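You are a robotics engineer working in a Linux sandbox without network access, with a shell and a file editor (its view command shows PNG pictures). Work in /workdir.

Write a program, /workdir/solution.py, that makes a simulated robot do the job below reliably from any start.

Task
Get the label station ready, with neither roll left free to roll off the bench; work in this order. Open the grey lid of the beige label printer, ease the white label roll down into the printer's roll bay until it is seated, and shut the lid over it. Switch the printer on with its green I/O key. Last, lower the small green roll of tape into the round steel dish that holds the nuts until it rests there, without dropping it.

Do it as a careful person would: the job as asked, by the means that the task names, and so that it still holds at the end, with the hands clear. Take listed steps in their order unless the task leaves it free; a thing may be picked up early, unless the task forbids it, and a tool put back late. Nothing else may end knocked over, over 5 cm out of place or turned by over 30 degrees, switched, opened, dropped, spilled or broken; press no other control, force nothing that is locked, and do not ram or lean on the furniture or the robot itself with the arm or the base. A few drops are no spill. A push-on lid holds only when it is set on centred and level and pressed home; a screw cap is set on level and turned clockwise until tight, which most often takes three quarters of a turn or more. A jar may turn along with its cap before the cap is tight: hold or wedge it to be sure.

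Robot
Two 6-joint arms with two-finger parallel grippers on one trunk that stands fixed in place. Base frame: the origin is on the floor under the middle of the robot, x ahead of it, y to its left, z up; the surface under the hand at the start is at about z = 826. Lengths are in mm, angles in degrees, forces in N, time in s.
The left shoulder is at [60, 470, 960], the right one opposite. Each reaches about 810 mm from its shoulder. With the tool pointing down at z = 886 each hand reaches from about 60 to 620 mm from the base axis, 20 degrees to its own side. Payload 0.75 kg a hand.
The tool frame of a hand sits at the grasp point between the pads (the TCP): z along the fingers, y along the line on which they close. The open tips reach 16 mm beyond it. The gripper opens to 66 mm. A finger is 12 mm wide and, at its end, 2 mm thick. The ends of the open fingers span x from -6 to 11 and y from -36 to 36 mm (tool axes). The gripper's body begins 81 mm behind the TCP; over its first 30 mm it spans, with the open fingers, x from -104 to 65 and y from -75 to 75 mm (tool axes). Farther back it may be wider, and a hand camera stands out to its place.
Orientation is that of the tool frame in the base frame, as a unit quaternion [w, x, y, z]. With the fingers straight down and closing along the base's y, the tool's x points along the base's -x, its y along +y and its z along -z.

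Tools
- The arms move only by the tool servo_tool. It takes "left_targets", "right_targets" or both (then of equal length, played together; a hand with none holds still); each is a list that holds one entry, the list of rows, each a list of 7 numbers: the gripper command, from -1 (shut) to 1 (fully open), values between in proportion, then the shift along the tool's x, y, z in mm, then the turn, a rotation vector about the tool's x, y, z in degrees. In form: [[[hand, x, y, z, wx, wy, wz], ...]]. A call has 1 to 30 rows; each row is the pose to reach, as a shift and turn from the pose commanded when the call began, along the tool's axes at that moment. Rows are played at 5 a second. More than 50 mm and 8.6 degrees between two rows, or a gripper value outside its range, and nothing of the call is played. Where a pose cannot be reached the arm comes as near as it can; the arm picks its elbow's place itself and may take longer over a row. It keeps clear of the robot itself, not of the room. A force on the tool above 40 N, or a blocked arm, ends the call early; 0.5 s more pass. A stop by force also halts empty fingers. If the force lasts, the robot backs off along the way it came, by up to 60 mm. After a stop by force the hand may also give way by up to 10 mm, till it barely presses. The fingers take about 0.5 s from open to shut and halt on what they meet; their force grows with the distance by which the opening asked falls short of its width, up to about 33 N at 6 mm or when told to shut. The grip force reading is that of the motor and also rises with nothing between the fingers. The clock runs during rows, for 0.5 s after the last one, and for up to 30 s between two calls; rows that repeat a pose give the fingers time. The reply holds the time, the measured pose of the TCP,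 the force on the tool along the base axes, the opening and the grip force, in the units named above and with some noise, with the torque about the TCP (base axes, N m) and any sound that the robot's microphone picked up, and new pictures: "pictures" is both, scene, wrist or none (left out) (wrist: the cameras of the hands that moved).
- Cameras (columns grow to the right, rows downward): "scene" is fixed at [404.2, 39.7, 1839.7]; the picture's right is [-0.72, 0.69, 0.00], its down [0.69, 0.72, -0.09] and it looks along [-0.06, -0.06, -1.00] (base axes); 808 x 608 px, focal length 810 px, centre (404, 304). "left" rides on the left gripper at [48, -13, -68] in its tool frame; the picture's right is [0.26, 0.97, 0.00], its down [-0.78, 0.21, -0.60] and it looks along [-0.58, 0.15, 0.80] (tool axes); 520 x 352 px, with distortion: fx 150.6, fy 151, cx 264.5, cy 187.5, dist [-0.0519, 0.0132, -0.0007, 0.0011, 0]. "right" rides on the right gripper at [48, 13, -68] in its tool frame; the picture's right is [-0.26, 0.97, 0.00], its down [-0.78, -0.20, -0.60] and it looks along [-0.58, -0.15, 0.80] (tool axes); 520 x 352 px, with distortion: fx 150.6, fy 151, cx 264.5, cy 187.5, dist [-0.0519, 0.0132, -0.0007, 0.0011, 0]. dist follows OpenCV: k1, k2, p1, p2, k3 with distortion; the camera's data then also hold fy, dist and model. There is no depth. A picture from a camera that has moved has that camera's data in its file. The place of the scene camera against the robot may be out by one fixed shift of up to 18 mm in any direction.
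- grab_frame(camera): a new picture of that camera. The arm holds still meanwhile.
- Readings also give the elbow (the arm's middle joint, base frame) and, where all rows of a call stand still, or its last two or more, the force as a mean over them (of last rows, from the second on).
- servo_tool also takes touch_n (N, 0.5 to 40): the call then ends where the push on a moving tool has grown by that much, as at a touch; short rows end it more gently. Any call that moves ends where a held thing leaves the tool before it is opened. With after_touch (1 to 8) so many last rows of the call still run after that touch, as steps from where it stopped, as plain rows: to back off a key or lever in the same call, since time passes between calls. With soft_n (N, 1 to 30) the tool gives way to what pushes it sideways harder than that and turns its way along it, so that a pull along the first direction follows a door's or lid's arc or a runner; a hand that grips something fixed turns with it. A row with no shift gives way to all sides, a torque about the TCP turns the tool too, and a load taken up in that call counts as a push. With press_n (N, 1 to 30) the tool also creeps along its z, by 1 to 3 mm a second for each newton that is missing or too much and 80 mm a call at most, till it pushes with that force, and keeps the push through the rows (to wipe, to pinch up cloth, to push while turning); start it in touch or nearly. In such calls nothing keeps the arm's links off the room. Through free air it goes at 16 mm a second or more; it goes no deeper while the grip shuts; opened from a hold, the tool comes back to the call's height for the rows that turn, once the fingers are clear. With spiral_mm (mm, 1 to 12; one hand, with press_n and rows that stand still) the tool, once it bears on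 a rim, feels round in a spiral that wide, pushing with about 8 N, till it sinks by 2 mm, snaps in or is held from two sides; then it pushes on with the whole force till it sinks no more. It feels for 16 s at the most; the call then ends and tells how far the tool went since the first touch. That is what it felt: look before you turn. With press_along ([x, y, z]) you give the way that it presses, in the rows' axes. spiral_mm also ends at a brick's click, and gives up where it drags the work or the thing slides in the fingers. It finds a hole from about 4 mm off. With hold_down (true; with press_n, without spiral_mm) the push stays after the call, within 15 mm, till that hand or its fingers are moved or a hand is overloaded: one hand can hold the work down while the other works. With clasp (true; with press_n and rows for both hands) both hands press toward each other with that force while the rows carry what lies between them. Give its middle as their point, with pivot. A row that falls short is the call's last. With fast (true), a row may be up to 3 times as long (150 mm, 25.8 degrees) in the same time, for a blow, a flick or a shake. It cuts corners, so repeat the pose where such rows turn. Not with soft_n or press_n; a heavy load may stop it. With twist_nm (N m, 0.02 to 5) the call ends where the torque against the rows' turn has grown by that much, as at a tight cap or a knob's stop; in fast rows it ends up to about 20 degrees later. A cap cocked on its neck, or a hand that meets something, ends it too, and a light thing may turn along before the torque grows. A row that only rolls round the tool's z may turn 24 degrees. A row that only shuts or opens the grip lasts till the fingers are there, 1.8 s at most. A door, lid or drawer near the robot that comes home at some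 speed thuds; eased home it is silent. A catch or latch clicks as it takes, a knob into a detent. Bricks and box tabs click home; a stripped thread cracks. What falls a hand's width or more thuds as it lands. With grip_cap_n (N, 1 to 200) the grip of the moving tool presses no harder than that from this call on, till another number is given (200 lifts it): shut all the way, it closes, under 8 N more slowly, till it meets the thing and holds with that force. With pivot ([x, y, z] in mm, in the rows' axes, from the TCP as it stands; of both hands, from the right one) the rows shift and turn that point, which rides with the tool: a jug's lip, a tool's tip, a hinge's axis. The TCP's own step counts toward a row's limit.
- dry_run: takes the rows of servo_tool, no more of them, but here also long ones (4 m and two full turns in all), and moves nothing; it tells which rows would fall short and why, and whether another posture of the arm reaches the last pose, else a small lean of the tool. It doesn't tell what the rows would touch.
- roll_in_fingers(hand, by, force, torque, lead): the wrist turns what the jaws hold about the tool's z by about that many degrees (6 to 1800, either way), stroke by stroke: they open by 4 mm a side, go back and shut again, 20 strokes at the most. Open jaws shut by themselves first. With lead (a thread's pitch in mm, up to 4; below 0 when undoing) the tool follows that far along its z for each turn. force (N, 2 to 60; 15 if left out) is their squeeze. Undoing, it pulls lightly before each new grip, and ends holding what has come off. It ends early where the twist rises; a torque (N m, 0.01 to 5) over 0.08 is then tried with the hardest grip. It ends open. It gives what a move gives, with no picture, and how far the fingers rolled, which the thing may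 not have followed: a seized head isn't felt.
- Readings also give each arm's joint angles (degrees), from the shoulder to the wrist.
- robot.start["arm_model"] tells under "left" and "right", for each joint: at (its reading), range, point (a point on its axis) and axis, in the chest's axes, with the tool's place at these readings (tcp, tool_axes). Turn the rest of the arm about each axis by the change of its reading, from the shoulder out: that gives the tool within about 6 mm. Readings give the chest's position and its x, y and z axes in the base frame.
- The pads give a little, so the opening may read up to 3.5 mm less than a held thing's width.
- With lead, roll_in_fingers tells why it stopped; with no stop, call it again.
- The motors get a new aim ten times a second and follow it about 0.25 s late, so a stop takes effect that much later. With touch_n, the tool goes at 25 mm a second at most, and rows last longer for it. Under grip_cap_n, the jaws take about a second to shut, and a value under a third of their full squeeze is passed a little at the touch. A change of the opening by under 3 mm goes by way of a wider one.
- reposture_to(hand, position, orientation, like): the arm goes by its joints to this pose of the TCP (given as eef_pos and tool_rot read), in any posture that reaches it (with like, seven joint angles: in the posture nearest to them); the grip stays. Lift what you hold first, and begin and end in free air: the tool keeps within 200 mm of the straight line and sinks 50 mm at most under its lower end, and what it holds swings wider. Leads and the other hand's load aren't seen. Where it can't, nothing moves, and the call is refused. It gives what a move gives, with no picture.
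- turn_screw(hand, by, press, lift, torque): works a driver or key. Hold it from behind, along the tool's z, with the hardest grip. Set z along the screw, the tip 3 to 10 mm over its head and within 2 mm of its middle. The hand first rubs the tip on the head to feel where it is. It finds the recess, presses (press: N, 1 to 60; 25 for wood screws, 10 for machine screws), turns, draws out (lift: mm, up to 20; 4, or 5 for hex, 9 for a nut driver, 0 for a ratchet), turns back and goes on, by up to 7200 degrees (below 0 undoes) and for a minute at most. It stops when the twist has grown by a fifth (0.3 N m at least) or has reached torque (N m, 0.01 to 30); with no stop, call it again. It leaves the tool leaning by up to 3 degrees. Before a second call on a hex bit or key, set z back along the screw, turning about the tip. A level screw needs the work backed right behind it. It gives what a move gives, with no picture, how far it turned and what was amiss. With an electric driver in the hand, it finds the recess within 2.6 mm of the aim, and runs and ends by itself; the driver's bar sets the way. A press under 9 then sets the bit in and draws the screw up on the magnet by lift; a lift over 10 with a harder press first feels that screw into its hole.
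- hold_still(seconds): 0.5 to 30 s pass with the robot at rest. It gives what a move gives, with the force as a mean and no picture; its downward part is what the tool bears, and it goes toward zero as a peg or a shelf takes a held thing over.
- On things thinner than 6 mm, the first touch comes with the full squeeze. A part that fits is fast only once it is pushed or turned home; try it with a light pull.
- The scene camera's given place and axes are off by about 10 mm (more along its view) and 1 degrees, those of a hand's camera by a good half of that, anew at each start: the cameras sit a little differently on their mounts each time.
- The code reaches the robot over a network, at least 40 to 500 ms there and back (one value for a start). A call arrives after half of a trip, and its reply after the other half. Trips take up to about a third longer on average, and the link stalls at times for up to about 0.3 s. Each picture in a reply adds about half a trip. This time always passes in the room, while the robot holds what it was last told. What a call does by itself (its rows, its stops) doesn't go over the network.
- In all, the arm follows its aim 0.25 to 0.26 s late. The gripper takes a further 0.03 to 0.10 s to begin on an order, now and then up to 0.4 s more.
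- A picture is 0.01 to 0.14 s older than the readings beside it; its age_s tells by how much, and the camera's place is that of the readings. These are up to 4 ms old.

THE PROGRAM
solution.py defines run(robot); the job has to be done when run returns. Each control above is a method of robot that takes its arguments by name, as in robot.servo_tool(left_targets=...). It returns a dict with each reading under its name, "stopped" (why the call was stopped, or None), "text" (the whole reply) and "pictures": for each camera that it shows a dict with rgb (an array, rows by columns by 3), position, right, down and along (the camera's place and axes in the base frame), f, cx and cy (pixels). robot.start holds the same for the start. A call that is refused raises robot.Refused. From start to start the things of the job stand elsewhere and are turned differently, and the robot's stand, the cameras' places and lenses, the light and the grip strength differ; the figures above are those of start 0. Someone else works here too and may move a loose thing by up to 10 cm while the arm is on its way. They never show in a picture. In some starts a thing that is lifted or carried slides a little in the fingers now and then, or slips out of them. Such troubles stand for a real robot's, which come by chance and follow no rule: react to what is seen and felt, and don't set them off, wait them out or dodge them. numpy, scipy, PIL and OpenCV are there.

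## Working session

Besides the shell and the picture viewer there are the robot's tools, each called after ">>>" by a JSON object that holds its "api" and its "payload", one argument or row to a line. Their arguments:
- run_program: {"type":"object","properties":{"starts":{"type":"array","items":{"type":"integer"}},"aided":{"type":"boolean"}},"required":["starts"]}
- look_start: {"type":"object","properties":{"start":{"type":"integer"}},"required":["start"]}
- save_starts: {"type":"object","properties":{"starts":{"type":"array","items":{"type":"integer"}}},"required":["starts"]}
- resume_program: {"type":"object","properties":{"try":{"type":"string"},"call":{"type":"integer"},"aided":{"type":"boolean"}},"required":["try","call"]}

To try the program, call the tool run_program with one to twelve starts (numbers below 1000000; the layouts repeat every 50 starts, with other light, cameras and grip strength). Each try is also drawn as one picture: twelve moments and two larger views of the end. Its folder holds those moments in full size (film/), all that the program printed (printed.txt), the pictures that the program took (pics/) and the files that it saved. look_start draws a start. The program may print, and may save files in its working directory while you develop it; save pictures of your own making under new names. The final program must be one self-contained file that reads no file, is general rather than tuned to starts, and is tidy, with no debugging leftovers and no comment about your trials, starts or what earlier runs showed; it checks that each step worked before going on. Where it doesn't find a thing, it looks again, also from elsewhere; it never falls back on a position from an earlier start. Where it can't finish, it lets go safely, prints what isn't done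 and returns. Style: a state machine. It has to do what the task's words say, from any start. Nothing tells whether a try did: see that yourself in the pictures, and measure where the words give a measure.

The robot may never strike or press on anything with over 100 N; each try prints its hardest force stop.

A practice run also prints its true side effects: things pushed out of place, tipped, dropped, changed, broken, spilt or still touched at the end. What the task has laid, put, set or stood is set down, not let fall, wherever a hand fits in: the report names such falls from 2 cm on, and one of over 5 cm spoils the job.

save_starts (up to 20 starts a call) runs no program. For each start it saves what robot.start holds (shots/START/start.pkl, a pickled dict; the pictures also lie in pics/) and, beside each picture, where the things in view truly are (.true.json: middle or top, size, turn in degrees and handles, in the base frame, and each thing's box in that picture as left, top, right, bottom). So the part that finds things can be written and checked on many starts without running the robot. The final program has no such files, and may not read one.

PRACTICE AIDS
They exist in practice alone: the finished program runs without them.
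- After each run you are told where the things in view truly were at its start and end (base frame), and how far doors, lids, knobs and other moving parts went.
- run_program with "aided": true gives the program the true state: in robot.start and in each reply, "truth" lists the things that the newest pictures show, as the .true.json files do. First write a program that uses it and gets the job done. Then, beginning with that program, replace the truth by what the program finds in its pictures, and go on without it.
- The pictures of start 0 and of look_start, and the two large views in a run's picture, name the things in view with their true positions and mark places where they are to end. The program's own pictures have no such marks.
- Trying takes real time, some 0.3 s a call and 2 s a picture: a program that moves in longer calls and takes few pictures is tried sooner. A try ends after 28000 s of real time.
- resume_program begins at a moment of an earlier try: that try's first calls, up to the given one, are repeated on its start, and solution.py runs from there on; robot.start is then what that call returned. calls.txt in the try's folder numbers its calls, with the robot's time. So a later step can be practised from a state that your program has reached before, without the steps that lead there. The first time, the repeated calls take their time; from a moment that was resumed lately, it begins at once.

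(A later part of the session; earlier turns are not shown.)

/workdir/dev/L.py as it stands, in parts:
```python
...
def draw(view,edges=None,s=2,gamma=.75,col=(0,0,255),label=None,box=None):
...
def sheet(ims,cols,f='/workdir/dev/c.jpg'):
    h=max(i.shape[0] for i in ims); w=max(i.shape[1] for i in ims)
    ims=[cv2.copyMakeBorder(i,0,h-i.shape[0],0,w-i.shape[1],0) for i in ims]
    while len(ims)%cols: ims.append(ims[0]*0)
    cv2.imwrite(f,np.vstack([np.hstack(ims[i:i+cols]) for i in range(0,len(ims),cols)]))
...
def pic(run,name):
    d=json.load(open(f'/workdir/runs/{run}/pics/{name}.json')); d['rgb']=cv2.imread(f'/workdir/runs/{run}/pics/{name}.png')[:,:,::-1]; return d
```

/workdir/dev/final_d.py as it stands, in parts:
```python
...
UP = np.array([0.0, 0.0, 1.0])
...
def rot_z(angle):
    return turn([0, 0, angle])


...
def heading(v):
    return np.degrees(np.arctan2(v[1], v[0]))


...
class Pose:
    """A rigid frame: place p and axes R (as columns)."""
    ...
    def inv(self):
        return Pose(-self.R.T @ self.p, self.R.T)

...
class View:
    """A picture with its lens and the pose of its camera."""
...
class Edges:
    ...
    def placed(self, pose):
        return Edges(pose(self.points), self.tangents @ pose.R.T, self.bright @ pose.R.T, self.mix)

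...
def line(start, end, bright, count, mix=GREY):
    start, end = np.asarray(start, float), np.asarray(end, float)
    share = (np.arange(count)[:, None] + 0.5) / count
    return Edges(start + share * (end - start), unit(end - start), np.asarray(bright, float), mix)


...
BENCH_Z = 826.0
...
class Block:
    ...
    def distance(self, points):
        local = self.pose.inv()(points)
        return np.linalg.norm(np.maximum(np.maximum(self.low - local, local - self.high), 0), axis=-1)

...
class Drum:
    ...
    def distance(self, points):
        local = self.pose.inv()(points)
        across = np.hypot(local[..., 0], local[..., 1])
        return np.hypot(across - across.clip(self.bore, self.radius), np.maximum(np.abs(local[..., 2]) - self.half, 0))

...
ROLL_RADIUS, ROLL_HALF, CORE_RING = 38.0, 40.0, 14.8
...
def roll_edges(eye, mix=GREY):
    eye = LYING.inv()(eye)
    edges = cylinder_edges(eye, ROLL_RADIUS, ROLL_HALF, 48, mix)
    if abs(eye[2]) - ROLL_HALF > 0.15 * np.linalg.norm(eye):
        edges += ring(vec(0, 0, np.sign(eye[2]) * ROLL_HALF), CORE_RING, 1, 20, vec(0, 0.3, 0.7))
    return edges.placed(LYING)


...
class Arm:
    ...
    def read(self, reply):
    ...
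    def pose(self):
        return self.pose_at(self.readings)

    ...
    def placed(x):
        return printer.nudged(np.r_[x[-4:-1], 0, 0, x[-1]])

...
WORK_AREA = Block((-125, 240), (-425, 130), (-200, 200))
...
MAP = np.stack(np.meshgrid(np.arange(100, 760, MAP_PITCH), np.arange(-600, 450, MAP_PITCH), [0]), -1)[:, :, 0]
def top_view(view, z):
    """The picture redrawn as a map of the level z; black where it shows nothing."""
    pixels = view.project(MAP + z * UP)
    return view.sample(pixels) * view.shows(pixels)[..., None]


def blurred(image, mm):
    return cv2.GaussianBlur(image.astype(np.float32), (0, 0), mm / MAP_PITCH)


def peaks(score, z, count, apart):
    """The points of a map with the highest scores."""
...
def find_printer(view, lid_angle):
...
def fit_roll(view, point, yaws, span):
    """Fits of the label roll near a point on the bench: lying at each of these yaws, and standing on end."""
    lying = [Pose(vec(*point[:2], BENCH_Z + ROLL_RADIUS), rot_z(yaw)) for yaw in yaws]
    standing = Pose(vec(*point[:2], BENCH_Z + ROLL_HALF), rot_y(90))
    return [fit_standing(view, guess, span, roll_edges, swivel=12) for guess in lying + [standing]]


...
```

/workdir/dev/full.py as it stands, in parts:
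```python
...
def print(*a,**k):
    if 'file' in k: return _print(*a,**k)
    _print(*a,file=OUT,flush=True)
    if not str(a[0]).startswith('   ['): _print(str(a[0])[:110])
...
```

```bash
cd /workdir && cat dev/L.py dev/ed.py dev/mk.sh dev/full.py dev/ends.py; cat dev/t41.py; ls runs/043_start3021 runs/043_start3021/pics | head -80; cat runs/043_start3021/diag.txt | tail -50
```

```text
import glob,pickle,json,sys
for _f in sorted(glob.glob('/workdir/src/[0-8]*.py')): exec(compile(open(_f).read(),_f,'exec'))
np.set_printoptions(precision=2,suppress=True,linewidth=200)
def q2R(q): return Rotation.from_quat([q[1],q[2],q[3],q[0]]).as_matrix()
def truth(s):
    T={}
    for c in ['left','right','scene']:
        for t in json.load(open(f'/workdir/shots/{s}/pics/000_{c}.true.json'))['things']: T[t['name']]=t
    return T
def start(s): return pickle.load(open(f'/workdir/shots/{s}/start.pkl','rb'))
def toolpose(r,h): return Pose(r[h+'_eef_pos'],q2R(r[h+'_tool_rot']))
def draw(view,edges=None,s=2,gamma=.75,col=(0,0,255),label=None,box=None):
    o=(255*(view.rgb[:,:,::-1]/255.)**gamma).astype(np.uint8)
    o[view.hidden>0]=(o[view.hidden>0]*[1,.7,.7]).astype(np.uint8)
    x0,y0,x1,y1=box or (0,0,o.shape[1],o.shape[0])
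    o=cv2.warpAffine(o,np.array([[s,0,(.5-x0)*s-.5],[0,s,(.5-y0)*s-.5]]),(int((x1-x0)*s),int((y1-y0)*s)),flags=cv2.INTER_CUBIC)
    for e,c in zip(edges if isinstance(edges,list) else [edges],[col,(0,255,0),(255,0,255),(255,255,0)]):
        if e is None or not len(e): continue
        for p in (view.project(e.points if isinstance(e,Edges) else e)+.5-[x0,y0])*s-.5:
            if np.all(np.abs(p)<5000): cv2.circle(o,tuple(np.round(p*8).astype(int)),8,c,-1,cv2.LINE_AA,3)
    if label is not None: cv2.putText(o,str(label),(5,16),0,.5,(0,255,255),1)
    return o
def sheet(ims,cols,f='/workdir/dev/c.jpg'):
    h=max(i.shape[0] for i in ims); w=max(i.shape[1] for i in ims)
    ims=[cv2.copyMakeBorder(i,0,h-i.shape[0],0,w-i.shape[1],0) for i in ims]
    while len(ims)%cols: ims.append(ims[0]*0)
    cv2.imwrite(f,np.vstack([np.hstack(ims[i:i+cols]) for i in range(0,len(ims),cols)]))
def tview(r,h):
    v=View(r['pictures'][h]); v.pose=toolpose(r,h).inv()@v.pose; return v
def wview(r,h,mount):
    v=tview(r,h); t=toolpose(r,h); v.pose=t@mount@v.pose
    for hull in finger_hulls(r[h+'_finger_gap']): v.hide(t(hull),3)
    return v
class Replay:
    """feeds logged replies to Arm objects"""
    def __init__(s,run,cal=True):
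        s.log=pickle.load(open(f'/workdir/runs/{run}/log.pkl','rb')); s.start=s.log[0][2]
        s.arms={h:Arm(s,h) for h in('left','right')}
        for h,a in s.arms.items():
            if cal: a.calibrate([r['pictures'][h] for n,kw,r in s.log if n=='grab_frame' and kw['camera']==h][:4])
        s.T={}
    def grab_frame(s,camera): return s.cur
    def __iter__(s):
        for i,(n,kw,r) in enumerate(s.log):
            s.cur=r
            for k in r.get('truth') or []: s.T[k['name']]=k
            if 'left_eef_pos' in r:
                for h,a in s.arms.items():
                    before=a.joints; a.read(r); a.moved=np.where(np.abs(a.joints-before)>.2,np.sign(a.joints-before),getattr(a,'moved',np.zeros(6)))
                    if n=='reposture_to' and kw['hand']==h: a.command=Pose(kw['position'],q2R(kw['orientation']))
                    elif n=='servo_tool' and h+'_targets' in kw:
                        row=kw[h+'_targets'][0][-1]; a.command=a.command@Pose(row[1:4],turn(row[4:]))
                        if r['stopped']: a.command=a.read_pose
            yield i,n,kw,r
    def printer(s): return Pose(np.array(s.T['printer lid']['pivot'])-HINGE)
def looks(run):
    """yields (i,state,camera,view,replay,printer) for all pictures after calibration"""
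    import re
    c=pickle.load(open('/workdir/dev/cals.pkl','rb'))[run]; rp=Replay(run,False); P=Pose(*c['printer'])
    for h,(o,p,R) in c['arms'].items(): rp.arms[h].offsets=o; rp.arms[h].camera=Pose(p,R)
    st=[(int(k),n) for n,k in re.findall(r'== (\w+) \[(\d+)\]',open(f'/workdir/runs/{run}/diag.txt').read())]
    for i,n,kw,r in rp:
        s=[n_ for k,n_ in st if k<i]
        if n=='grab_frame' and s and s[-1]!='find_station':
            cam=kw['camera']
            if cam=='scene': v=View(r['pictures'][cam]); v.pose=Pose(*c['corr'])@v.pose
            else: v=rp.arms[cam].look()
            yield i,s[-1],cam,v,rp,P
def cal_runs(): return sorted(pickle.load(open('/workdir/dev/cals.pkl','rb')))
def mkview(rgb,hidden,focal,centre,dist,pose):
    v=View.__new__(View); v.rgb=rgb.astype(np.float32); v.hidden=hidden; v.focal=focal; v.centre=centre; v.dist=dist; v.pose=Pose(*pose); return v
def pic(run,name):
    d=json.load(open(f'/workdir/runs/{run}/pics/{name}.json')); d['rgb']=cv2.imread(f'/workdir/runs/{run}/pics/{name}.png')[:,:,::-1]; return d
def sub(f,old,new,count=1):
    p='/workdir/src/'+f+'.py'; s=open(p).read()
    assert old in s, (f,old[:60]); open(p,'w').write(s.replace(old,new) if count==0 else s.replace(old,new,count))
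def cut(f,a,b,new):
    p='/workdir/src/'+f+'.py'; s=open(p).read(); i=s.index(a); j=len(s) if b is None else s.index(b,i)
    open(p,'w').write(s[:i]+new+s[j:])
#!/bin/sh
cd /workdir; cat src/[0-8]*.py dev/H.py dev/S.py "$@" > solution.py; python3 -c "import solution"
# full run with diagnostics (truth only for logging)
OUT=open('diag.txt','w')
def say(*a): print(*a,file=OUT,flush=True)
_print=print
def print(*a,**k):
    if 'file' in k: return _print(*a,**k)
    _print(*a,file=OUT,flush=True)
    if not str(a[0]).startswith('   ['): _print(str(a[0])[:110])
def tr(name):
    t=T.get(name); return None if t is None else np.array(t['centre'])
def status():
    if not T: return ''
    o=f"lid {lid()}"
    if 'label roll' in T: o+=' '+rel_roll()
    if 'insulating tape' in T: t=T['insulating tape']; o+=f" tape {t['centre']} {t['tilt']}"
    return o
SEQ=[]
def wrap_state(n):
    f=getattr(Job,n)
    def g(self):
        say(f'== {n} [{len(LOG)-1}] t{self.robot.t:.0f}',status()); SEQ.append(n); return f(self)
    g.__name__=n; setattr(Job,n,g)
for n in 'find_station review check_lid open_lid shut_lid fetch_roll shove_roll lay_roll seat_roll check_bay press_roll switch_on fetch_tape set_tape recover put_back give_up'.split(): wrap_state(n)
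_best_of=best_of; LAST=[None]
def best_of(fits,p,sh):
    f=max(fits,key=lambda x:x.fitting/max(x.tried,p)); LAST[0]=f; return _best_of(fits,p,sh)
def fs(): f=LAST[0]; return f'{f.fitting}/{f.tried}'
def wrapf(n,after):
    f=globals()[n]
    def g(*a,**k):
        r=f(*a,**k)
        try: after(r,*a,**k)
        except Exception as e: say('diag error',n,repr(e))
        return r
    globals()[n]=g
def rerr(p): return '' if p is None or 'label roll' not in T else roll_err(p)
def terr(p): return '' if p is None or 'insulating tape' not in T else p.p-tr('insulating tape')
wrapf('roll_near',lambda r,v,k:(say('  roll_near',fs(),r and k.step_to(r),'err',rerr(r)),snap('roll',v,(LAST[0].pose,roll_edges))))
wrapf('tape_near',lambda r,v,k:(say('  tape_near',fs(),r and k.step_to(r),'err',terr(r)),snap('tape',v,(LAST[0].pose,tape_edges))))
wrapf('held_near',lambda r,a,v,h,m,*x:(say('  held',fs(),'change',h.step_to(r),'err',rerr(a.pose@r) if m is roll_edges else terr(a.pose@r),'gap',a.gap),snap('held',v,(a.pose@r,m))))
wrapf('dish_near',lambda r,v,k:(say('  dish_near',fs(),k.p,k.step_to(LAST[0].pose)),snap('dish',v,(LAST[0].pose,dish_edges),(k,dish_edges))))
wrapf('find_roll',lambda r,v,p:say('  find_roll',fs(),r and r.p,rerr(r)))
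wrapf('find_tape',lambda r,v:say('  find_tape',fs(),r and r.p,terr(r)))
wrapf('find_dish',lambda r,v:say('  find_dish',fs(),r and r.p))
wrapf('lid_near',lambda r,v,p,e:say('  lid near',r,'expected',e,'true',lid() if T else ''))
_lak=lid_as_known
wrapf('lid_as_known',lambda r,v,p,e:say('  lid as known',r,e,'true',lid() if T else ''))
wrapf('lid_shares',lambda r,v,p,a:len(v)>1 and say('  shares best',a[r.argmax()],'true',lid(),' '.join(str(int(100*x)) for x in r[::2])))
wrapf('printer_near',lambda r,v,k,l:say('  printer_near',r and k.step_to(r),"err",r and true_printer().step_to(r) if T else ""))
wrapf('find_roll_in_bay',lambda r,v,p:(say('  in bay',fs(),r and r.p,r and r.R[:,0]*57.3,status()),[snap(f'bay{i}',x,(LAST[0].pose,roll_edges)) for i,x in enumerate(v)]))
wrapf('display_lit',lambda r,v,p:say('  lit',r,int(np.sum(((c:=patch(v,p@Pose([-1.5,0,-.7]),(5,20)))[:,1]>70)&(greenness(c)>15)))))
wrapf('tape_in_dish',lambda r,v,d:say('  tape in dish',r))
wrapf('plan_pinch',lambda r,w,a,p:p is w.roll and say('  pinch',r[1][0].name,'az',round(heading(r[1][1].R[:,0])),'dip',r[1][2],r[0]))
wrapf('plan_shove',lambda r,w,a:say('  shove',r[1][0].name,r[1][1][:,2],r[1][2:],r[0]))
_work=Arm.work
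def work(self,path,pace):
    _work(self,path,pace); say(f'  work [{len(LOG)-1}] miss',path[-1][0].step_to(self.pose),'gap',self.gap,status())
Arm.work=work
def run(robot):
    robot=Spy(robot); t=time.process_time()
    try: Job(robot).run()
    finally:
        say('END',status()); save(); _print(' '.join(s for s in SEQ if s!='review'),f'cpu {time.process_time()-t:.0f}')
exec(open('dev/L.py').read())
import os,re
ims=[]
for d in sorted(glob.glob(f'/workdir/runs/{sys.argv[1]}_start*'),key=lambda d:int(d.split('start')[-1])):
    run=d.split('/')[-1]
    if 'is ready' not in open(d+'/printed.txt').read(): continue
    names=sorted(f[:-4] for f in os.listdir(d+'/pics') if f.endswith('.png'))
    sc=[n for n in names if 'scene' in n]; v=View(pic(run,sc[-1])); P=find_printer(v,0)
    def rect(view,pose,xs,ys,k,z=0):
        g=np.stack(np.meshgrid(np.arange(ys[1],ys[0],-1/k),np.arange(xs[1],xs[0],-1/k)),-1)[...,::-1]
        return view.sample(view.project(pose(np.concatenate([g,np.full(g.shape[:2]+(1,),z)],-1))))[...,::-1].astype(np.uint8)
    top=rect(v,P,(-70,230),(-300,90),.75,-15)
    # the last picture in which the lid is open, and the hand's last picture of the display
    op=[n for n in sc if lid_raised(View(pic(run,n)),P)][-1]; bay=rect(View(pic(run,op)),P,(-30,190),(-70,70),.75)
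    lf=[n for n in names if 'left' in n][-1]; h=cv2.imread(f'{d}/pics/{lf}.png').astype(np.float32)
    g=cv2.GaussianBlur(((h[...,1]>150)&(h[...,1]-np.maximum(h[...,0],h[...,2])>35)).astype(np.float32),(0,0),12); y,x=np.unravel_index(g.argmax(),g.shape)
    disp=cv2.resize(cv2.getRectSubPix(h,(105,60),(float(x),float(y))),None,fx=1,fy=1).astype(np.uint8)
    side=np.vstack([bay[:165,:105],disp]); im=np.ascontiguousarray(np.hstack([top[:225],side]))
    cv2.putText(im,run.split('start')[1],(5,16),0,.6,(0,255,255),2); ims.append(im)
sheet(ims,4)
# cache calibrated views of logged runs: dev/views.pkl  run -> dict(printer, views=[(i,state,arm,View-args,truth)])
exec(open('dev/L.py').read())
import os,re
from multiprocessing import Pool
def f(run):
    rp=Replay(run,False); shots={a:[] for a in rp.arms.values()}; scene=None
    for i,n,kw,r in rp:
        if n=='grab_frame' and kw['camera']!='scene':
            a=rp.arms[kw['camera']]; shots[a].append((r['pictures'][a.name],a.readings))
        if n=='grab_frame' and kw['camera']=='scene':
            if scene: break
            scene=View(r['pictures']['scene'])
    w=World(); w.printer=levelled(find_printer(scene,0),903); arms=list(rp.arms.values()); e=Eyes(rp,arms,w); e.match(shots)
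    seen=find_printer(View(r['pictures']['scene']),0); corr=w.printer@seen.inv()
    return run,dict(printer=(w.printer.p,w.printer.R),corr=(corr.p,corr.R),arms={a.name:(a.offsets,a.camera.p,a.camera.R) for a in arms})
def g(run):
    try: return f(run)
    except Exception as e: print(run,repr(e)[:80])
cv2.setNumThreads(1)
if __name__=='__main__':
    old=pickle.load(open('dev/cals.pkl','rb')) if os.path.exists('dev/cals.pkl') else {}
    runs=sorted(p.split('/')[1] for g in ['02*','03[589]*'] for p in glob.glob('runs/'+g+'/log.pkl'))
    with Pool(2) as p: old.update(dict(x for x in p.map(g,[r for r in runs if r not in old]) if x))
    pickle.dump(old,open('dev/cals.pkl','wb'))
runs/043_start3021:
calls.txt
diag.txt
film
film.png
log.pkl
pics
printed.txt
solution.py
v057_roll.jpg
v059_roll.jpg
v061_roll.jpg
v067_held.jpg
v070_held.jpg

runs/043_start3021/pics:
000_left.json
000_left.png
000_right.json
000_right.png
000_scene.json
000_scene.png
007_scene.json
007_scene.png
011_left.json
011_left.png
014_left.json
014_left.png
017_left.json
017_left.png
019_left.json
019_left.png
022_left.json
022_left.png
027_right.json
027_right.png
031_right.json
031_right.png
038_right.json
038_right.png
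042_right.json
042_right.png
045_right.json
045_right.png
047_scene.json
047_scene.png
048_scene.json
048_scene.png
058_left.json
058_left.png
064_left.json
064_left.png
070_scene.json
070_scene.png
075_right.json
075_right.png
077_right.json
077_right.png
079_right.json
079_right.png
086_right.json
086_right.png
089_right.json
089_right.png
095_scene.json
095_scene.png
098_scene.json
098_scene.png
101_scene.json
101_scene.png
104_scene.json
104_scene.png
107_scene.json
107_scene.png
110_scene.json
110_scene.png
== shove_roll [75] t200 lid 92.5 roll [ -32. -184.  -39.] yaw 179.0 tilt 4 tape [268.0, -205.0, 835.0] 0
shove_roll: the hand cannot get there
== recover [75] t200 lid 92.5 roll [ -32. -184.  -39.] yaw 179.0 tilt 4 tape [268.0, -205.0, 835.0] 0
== review [77] t210 lid 92.5 roll [ -32. -184.  -39.] yaw 179.0 tilt 4 tape [268.0, -205.0, 835.0] 0
  find_dish 72/72 [436.4 -56.5 868. ]
  find_tape 78/80 [ 265.7 -202.2  835.1] [-2.3  2.8  0.1]
  find_roll 69/80 [420.4 153.5 864. ] [147.4 192.5   0. ] yaw 1.3 tilt -0.0/4
  lid as known True 92.0 true 92.5
== fetch_roll [78] t210 lid 92.5 roll [ -32. -184.  -39.] yaw 179.0 tilt 4 tape [268.0, -205.0, 835.0] 0
== shove_roll [78] t210 lid 92.5 roll [ -32. -184.  -39.] yaw 179.0 tilt 4 tape [268.0, -205.0, 835.0] 0
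shove_roll: the hand cannot get there
== recover [78] t210 lid 92.5 roll [ -32. -184.  -39.] yaw 179.0 tilt 4 tape [268.0, -205.0, 835.0] 0
== review [80] t218 lid 92.5 roll [ -32. -184.  -39.] yaw 179.0 tilt 4 tape [268.0, -205.0, 835.0] 0
  find_dish 72/72 [436.4 -56.5 868. ]
  find_tape 78/80 [ 265.7 -202.2  835.1] [-2.3  2.8  0.1]
  find_roll 70/80 [420.4 153.5 864. ] [147.4 192.5   0. ] yaw 1.4 tilt -0.0/4
  lid as known True 92.0 true 92.5
== fetch_roll [81] t218 lid 92.5 roll [ -32. -184.  -39.] yaw 179.0 tilt 4 tape [268.0, -205.0, 835.0] 0
== shove_roll [81] t218 lid 92.5 roll [ -32. -184.  -39.] yaw 179.0 tilt 4 tape [268.0, -205.0, 835.0] 0
shove_roll: the hand cannot get there
== recover [81] t218 lid 92.5 roll [ -32. -184.  -39.] yaw 179.0 tilt 4 tape [268.0, -205.0, 835.0] 0
== review [83] t225 lid 92.5 roll [ -32. -184.  -39.] yaw 179.0 tilt 4 tape [268.0, -205.0, 835.0] 0
  find_dish 72/72 [436.4 -56.5 868. ]
  find_tape 78/80 [ 265.7 -202.2  835.3] [-2.3  2.8  0.3]
  find_roll 69/80 [420.4 153.5 864. ] [147.4 192.5   0. ] yaw 1.2 tilt -0.0/4
  lid as known True 92.0 true 92.5
== fetch_roll [84] t225 lid 92.5 roll [ -32. -184.  -39.] yaw 179.0 tilt 4 tape [268.0, -205.0, 835.0] 0
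== shove_roll [84] t225 lid 92.5 roll [ -32. -184.  -39.] yaw 179.0 tilt 4 tape [268.0, -205.0, 835.0] 0
shove_roll: the hand cannot get there
== recover [84] t225 lid 92.5 roll [ -32. -184.  -39.] yaw 179.0 tilt 4 tape [268.0, -205.0, 835.0] 0
== review [86] t234 lid 92.5 roll [ -32. -184.  -39.] yaw 179.0 tilt 4 tape [268.0, -205.0, 835.0] 0
  find_dish 72/72 [436.4 -56.5 868. ]
  find_tape 78/80 [ 265.7 -202.2  835.2] [-2.3  2.8  0.2]
  find_roll 70/80 [420.4 153.5 864. ] [147.4 192.5   0. ] yaw 1.3 tilt -0.0/4
  lid as known True 92.0 true 92.5
== fetch_roll [87] t234 lid 92.5 roll [ -32. -184.  -39.] yaw 179.0 tilt 4 tape [268.0, -205.0, 835.0] 0
== shove_roll [87] t234 lid 92.5 roll [ -32. -184.  -39.] yaw 179.0 tilt 4 tape [268.0, -205.0, 835.0] 0
shove_roll: the hand cannot get there
== recover [87] t234 lid 92.5 roll [ -32. -184.  -39.] yaw 179.0 tilt 4 tape [268.0, -205.0, 835.0] 0
== review [89] t242 lid 92.5 roll [ -32. -184.  -39.] yaw 179.0 tilt 4 tape [268.0, -205.0, 835.0] 0
  find_dish 72/72 [436.4 -56.5 868. ]
  find_tape 78/80 [ 265.7 -202.3  835. ] [-2.3  2.7 -0. ]
  find_roll 73/80 [420.4 153.5 864. ] [147.4 192.5   0. ] yaw 1.4 tilt -0.0/4
  lid as known True 92.0 true 92.5
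== fetch_roll [90] t242 lid 92.5 roll [ -32. -184.  -39.] yaw 179.0 tilt 4 tape [268.0, -205.0, 835.0] 0
== shove_roll [90] t242 lid 92.5 roll [ -32. -184.  -39.] yaw 179.0 tilt 4 tape [268.0, -205.0, 835.0] 0
shove_roll: the hand cannot get there
== give_up [90] t242 lid 92.5 roll [ -32. -184.  -39.] yaw 179.0 tilt 4 tape [268.0, -205.0, 835.0] 0
Not done: seat the label roll; shut the lid; switch the printer on; lay the tape in the dish.
END lid 92.5 roll [ -32. -184.  -39.] yaw 179.0 tilt 4 tape [268.0, -205.0, 835.0] 0
```

```bash
cd /workdir && head -60 runs/043_start3021/diag.txt; cat > dev/t90.py <<'E'
exec(open('dev/L.py').read())
run='043_start3021'
v=View(pic(run,'095_scene')); P=find_printer(v,92)
print(P.p,heading(P.R[:,0]))
corr=Pose([305,145,903])@P.inv(); v.pose=corr@v.pose; P=Pose([305,145,903])
z = BENCH_Z + 1.4 * ROLL_RADIUS
disc = cv2.getStructuringElement(cv2.MORPH_ELLIPSE, (25, 25))
on_the_bench = WORK_AREA.distance(P.inv()(MAP + z * UP)) == 0
white = blurred(cv2.erode(top_view(v, z).min(-1), disc), 6) * on_the_bench
es=[]
for point in peaks(white, z, 4, 70):
    fits=fit_roll(v, point, range(0, 180, 20), 18); f=max(fits,key=lambda f:f.fitting/max(f.tried,70))
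    print(point,f.fitting,f.tried,f.pose.p,f.pose.R[:,0]); es.append(roll_edges(f.pose.inv()(v.pose.p)).placed(f.pose))
sheet([draw(v,None,1),draw(v,es,1)],2)
E
python dev/t90.py
```

```text
== find_station [0] t0 lid -0.0 roll [ -60. -211.  -39.] yaw -168.0 tilt 0 tape [268.0, -205.0, 835.0] 0
  find_dish 72/72 [431.8 -50.4 868. ]
  find_tape 77/80 [ 260.7 -191.4  835.2] [-7.3 13.6  0.2]
  find_roll 94/100 [238.4 -53.4 864. ] [-6.6 12.6  0. ] yaw -0.1 tilt -0.0/0
== review [35] t94 lid -0.0 roll [ -60. -211.  -39.] yaw -168.0 tilt 0 tape [268.0, -205.0, 835.0] 0
  find_dish 72/72 [436.4 -56.5 868. ]
  find_tape 77/80 [ 265.7 -202.2  835.1] [-2.3  2.8  0.1]
  find_roll 94/100 [242.7 -62.2 864. ] [-2.3  3.8  0. ] yaw 0.5 tilt -0.0/0
  lid as known True 0.0 true -0.0
== open_lid [36] t94 lid -0.0 roll [ -60. -211.  -39.] yaw -168.0 tilt 0 tape [268.0, -205.0, 835.0] 0
  printer_near [-0.2 -2.   0.1 -0.1  0.  -0.3] err [-4.7  1.1 -1.6 -0.1  0.  -0. ]
  lid near (np.float64(0.0), np.True_) expected 0.0 true -0.0
  work [46] miss [ 0.5 -0.9  1.4  0.1 -0.1  0. ] gap 37.9 lid 93.1 roll [ -60. -211.  -39.] yaw -168.0 tilt 0 tape [268.0, -205.0, 835.0] 0
  work [47] miss [ 1.2  0.6 -4.3  0.1  0.5 -0.1] gap 56.5 lid 92.5 roll [ -60. -211.  -39.] yaw -168.0 tilt 0 tape [268.0, -205.0, 835.0] 0
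  lid near (np.float64(92.0), np.True_) expected 92.0 true 92.5
== review [48] t151 lid 92.5 roll [ -60. -211.  -39.] yaw -168.0 tilt 0 tape [268.0, -205.0, 835.0] 0
  find_dish 72/72 [436.4 -56.5 868. ]
  find_tape 78/80 [ 265.7 -202.2  835.2] [-2.3  2.8  0.2]
  find_roll 95/100 [242.6 -62.2 864. ] [-2.4  3.8  0. ] yaw 0.5 tilt -0.0/0
  lid as known True 92.0 true 92.5
== fetch_roll [53] t158 lid 92.5 roll [ -60. -211.  -39.] yaw -168.0 tilt 0 tape [268.0, -205.0, 835.0] 0
  pinch right az 12 dip 20 [105.6  14.7 116.1 -72.7  79.3  39.8]
  roll_near 89/89 [-4.  -0.7  0.   0.   0.  -0.1] err [-6.3  3.1  0. ] yaw 0.4 tilt -0.0/0
  roll_near 89/90 [-0.1  0.1  0.   0.   0.   0.1] err [-6.4  3.2  0. ] yaw 0.5 tilt -0.0/0
  roll_near 86/90 [ 0.1 -0.3  0.   0.   0.  -0.2] err [-6.3  2.9  0. ] yaw 0.3 tilt -0.0/0
  work [64] miss [ 0.3 -1.5 -4.1 -0.5 -0.2 -0.2] gap 29.4 lid 92.5 roll [ -70. -216.  -29.] yaw -169.0 tilt 17 tape [268.0, -205.0, 835.0] 0
  held 66/71 change [ 1.   0.1 -0.3  0.3  0.8 -0. ] err [-4.7  3.2 -0.5] yaw -0.1 tilt 19.8/20 gap 28.4
== lay_roll [67] t181 lid 92.5 roll [ -72. -219.   -8.] yaw -169.0 tilt 20 tape [268.0, -205.0, 835.0] 0
  held 67/70 change [ 0.1  0.2 -0.2 -0.4  0.   0. ] err [-6.1  3.1 -0.1] yaw 0.5 tilt 20.6/21 gap 28.3
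  work [73] miss [-0.2  0.2 -0.5 -0.4  0.2  0.2] gap 65.5 lid 92.5 roll [ -32. -184.  -39.] yaw 179.0 tilt 4 tape [268.0, -205.0, 835.0] 0
== review [73] t196 lid 92.5 roll [ -32. -184.  -39.] yaw 179.0 tilt 4 tape [268.0, -205.0, 835.0] 0
  find_dish 72/72 [436.4 -56.5 868. ]
  find_tape 78/80 [ 265.6 -202.3  835. ] [-2.4  2.7  0. ]
  find_roll 71/80 [420.4 153.5 864. ] [147.4 192.5   0. ] yaw 1.3 tilt -0.0/4
  lid as known True 92.0 true 92.5
== fetch_roll [75] t200 lid 92.5 roll [ -32. -184.  -39.] yaw 179.0 tilt 4 tape [268.0, -205.0, 835.0] 0
== shove_roll [75] t200 lid 92.5 roll [ -32. -184.  -39.] yaw 179.0 tilt 4 tape [268.0, -205.0, 835.0] 0
shove_roll: the hand cannot get there
== recover [75] t200 lid 92.5 roll [ -32. -184.  -39.] yaw 179.0 tilt 4 tape [268.0, -205.0, 835.0] 0
== review [77] t210 lid 92.5 roll [ -32. -184.  -39.] yaw 179.0 tilt 4 tape [268.0, -205.0, 835.0] 0
  find_dish 72/72 [436.4 -56.5 868. ]
  find_tape 78/80 [ 265.7 -202.2  835.1] [-2.3  2.8  0.1]
  find_roll 69/80 [420.4 153.5 864. ] [147.4 192.5   0. ] yaw 1.3 tilt -0.0/4
  lid as known True 92.0 true 92.5
== fetch_roll [78] t210 lid 92.5 roll [ -32. -184.  -39.] yaw 179.0 tilt 4 tape [268.0, -205.0, 835.0] 0
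== shove_roll [78] t210 lid 92.5 roll [ -32. -184.  -39.] yaw 179.0 tilt 4 tape [268.0, -205.0, 835.0] 0
shove_roll: the hand cannot get there
== recover [78] t210 lid 92.5 roll [ -32. -184.  -39.] yaw 179.0 tilt 4 tape [268.0, -205.0, 835.0] 0
== review [80] t218 lid 92.5 roll [ -32. -184.  -39.] yaw 179.0 tilt 4 tape [268.0, -205.0, 835.0] 0
  find_dish 72/72 [436.4 -56.5 868. ]
  find_tape 78/80 [ 265.7 -202.2  835.1] [-2.3  2.8  0.1]
  find_roll 70/80 [420.4 153.5 864. ] [147.4 192.5   0. ] yaw 1.4 tilt -0.0/4
  lid as known True 92.0 true 92.5
== fetch_roll [81] t218 lid 92.5 roll [ -32. -184.  -39.] yaw 179.0 tilt 4 tape [268.0, -205.0, 835.0] 0
== shove_roll [81] t218 lid 92.5 roll [ -32. -184.  -39.] yaw 179.0 tilt 4 tape [268.0, -205.0, 835.0] 0
shove_roll: the hand cannot get there
== recover [81] t218 lid 92.5 roll [ -32. -184.  -39.] yaw 179.0 tilt 4 tape [268.0, -205.0, 835.0] 0
== review [83] t225 lid 92.5 roll [ -32. -184.  -39.] yaw 179.0 tilt 4 tape [268.0, -205.0, 835.0] 0
  find_dish 72/72 [436.4 -56.5 868. ]
  find_tape 78/80 [ 265.7 -202.2  835.3] [-2.3  2.8  0.3]
[297.91 155.02 901.1 ] -0.3955610711781918
[260.  -40.  879.2] 53 80 [264.69 -38.12 865.64] [ 1.   -0.02 -0.  ]
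[416.  152.  879.2] 71 80 [424.8  150.12 864.3 ] [1. 0. 0.]
[418.  -30.  879.2] 32 78 [422.96 -30.25 864.57] [ 1.   -0.02  0.  ]
[252.  128.  879.2] 38 80 [251.83 145.29 864.27] [0.09 1.   0.  ]
```

View /workdir/dev/c.jpg

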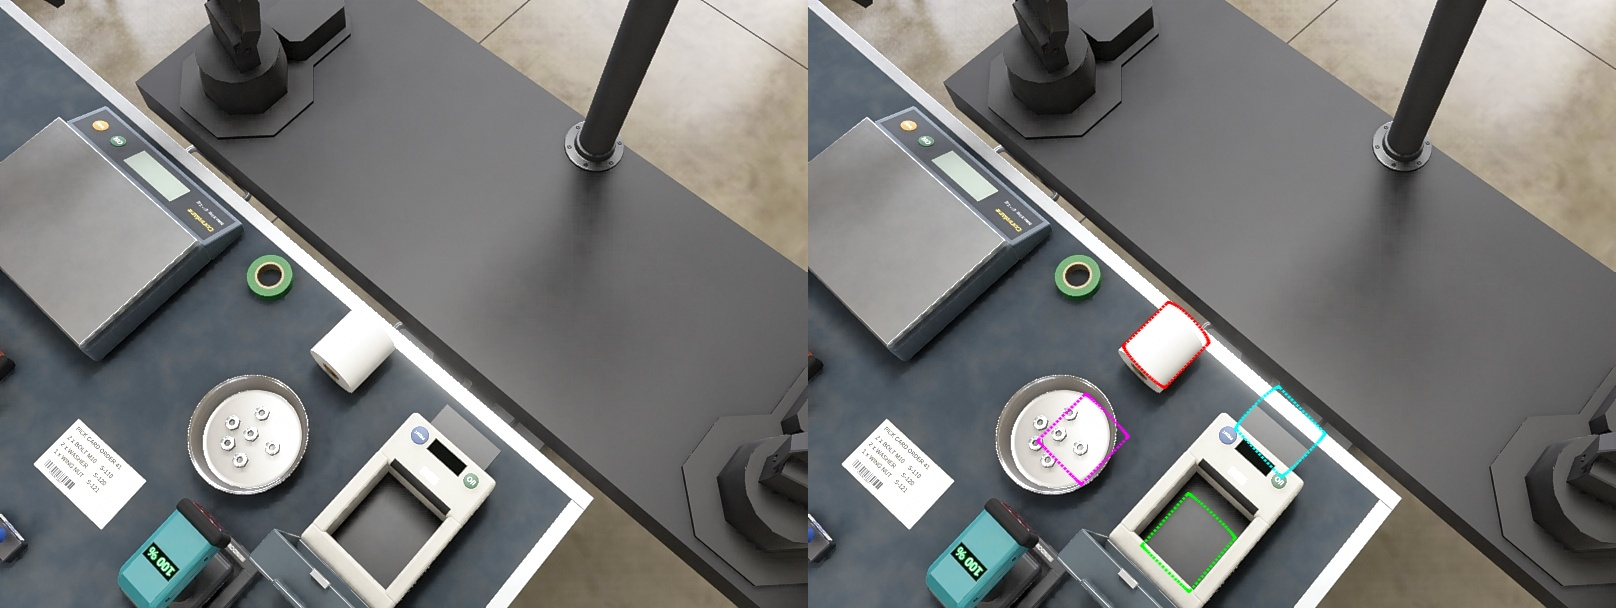

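```bash
cd /workdir && cat >> dev/t90.py <<'E'
ims=[]
for n in ['070_scene','095_scene']:
    v=View(pic(run,n)); v.pose=corr@v.pose
    tr=Pose([273,-39,864]) if n!='070_scene' else Pose([245,-66,864],rot_z(12))
    ims.append(draw(v,[roll_edges(tr.inv()(v.pose.p)).placed(tr),line([190,-300,826],[190,200,826],UP,60)],3,1.6,box=(250,220,520,460)))
for n in ['086_right','089_right']:
    ims.append(cv2.resize(cv2.imread(f'runs/{run}/pics/{n}.png'),None,fx=1.55,fy=1.55))
sheet(ims,2)
E
python dev/t90.py; python - <<'E'
import json
for t in json.load(open('/workdir/runs/043_start3021/pics/095_scene.json')).get('things',[]): print(t)
import pickle
log=pickle.load(open('/workdir/runs/043_start3021/log.pkl','rb'))
for i in (0,66,70,72,73,74,75,80):
    for t in log[i][2].get('truth') or []:
        if t['name']=='label roll': print(i,log[i][0],t)
E
```

```text
[297.91 155.02 901.1 ] -0.3955610711781918
[260.  -40.  879.2] 53 80 [264.69 -38.12 865.64] [ 1.   -0.02 -0.  ]
[416.  152.  879.2] 71 80 [424.8  150.12 864.3 ] [1. 0. 0.]
[418.  -30.  879.2] 32 78 [422.96 -30.25 864.57] [ 1.   -0.02  0.  ]
[252.  128.  879.2] 38 80 [251.83 145.29 864.27] [0.09 1.   0.  ]
0 start {'name': 'label roll', 'centre': [245.0, -66.0, 864.0], 'size': [80.0, 76.0, 76.0], 'yaw': -168.0, 'tilt': 0, 'foot_top_z': [826.0, 902.0]}
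66 servo_tool {'name': 'label roll', 'centre': [234.0, -74.0, 895.0], 'size': [80.0, 76.0, 76.0], 'yaw': -169.0, 'tilt': 20, 'foot_top_z': [844.0, 947.0]}
70 grab_frame {'name': 'label roll', 'centre': [284.0, -43.0, 903.0], 'size': [80.0, 76.0, 76.0], 'yaw': 179.0, 'tilt': 21, 'foot_top_z': [851.0, 955.0]}
72 servo_tool {'name': 'label roll', 'centre': [273.0, -39.0, 864.0], 'size': [80.0, 76.0, 76.0], 'yaw': 179.0, 'tilt': 4, 'foot_top_z': [823.0, 904.0]}
73 servo_tool {'name': 'label roll', 'centre': [273.0, -39.0, 864.0], 'size': [80.0, 76.0, 76.0], 'yaw': 179.0, 'tilt': 4, 'foot_top_z': [823.0, 904.0]}
74 reposture_to {'name': 'label roll', 'centre': [273.0, -39.0, 864.0], 'size': [80.0, 76.0, 76.0], 'yaw': 179.0, 'tilt': 4, 'foot_top_z': [823.0, 904.0]}
75 grab_frame {'name': 'label roll', 'centre': [273.0, -39.0, 864.0], 'size': [80.0, 76.0, 76.0], 'yaw': 179.0, 'tilt': 4, 'foot_top_z': [823.0, 904.0]}
80 hold_still {'name': 'label roll', 'centre': [273.0, -39.0, 864.0], 'size': [80.0, 76.0, 76.0], 'yaw': 179.0, 'tilt': 4, 'foot_top_z': [823.0, 904.0]}
```

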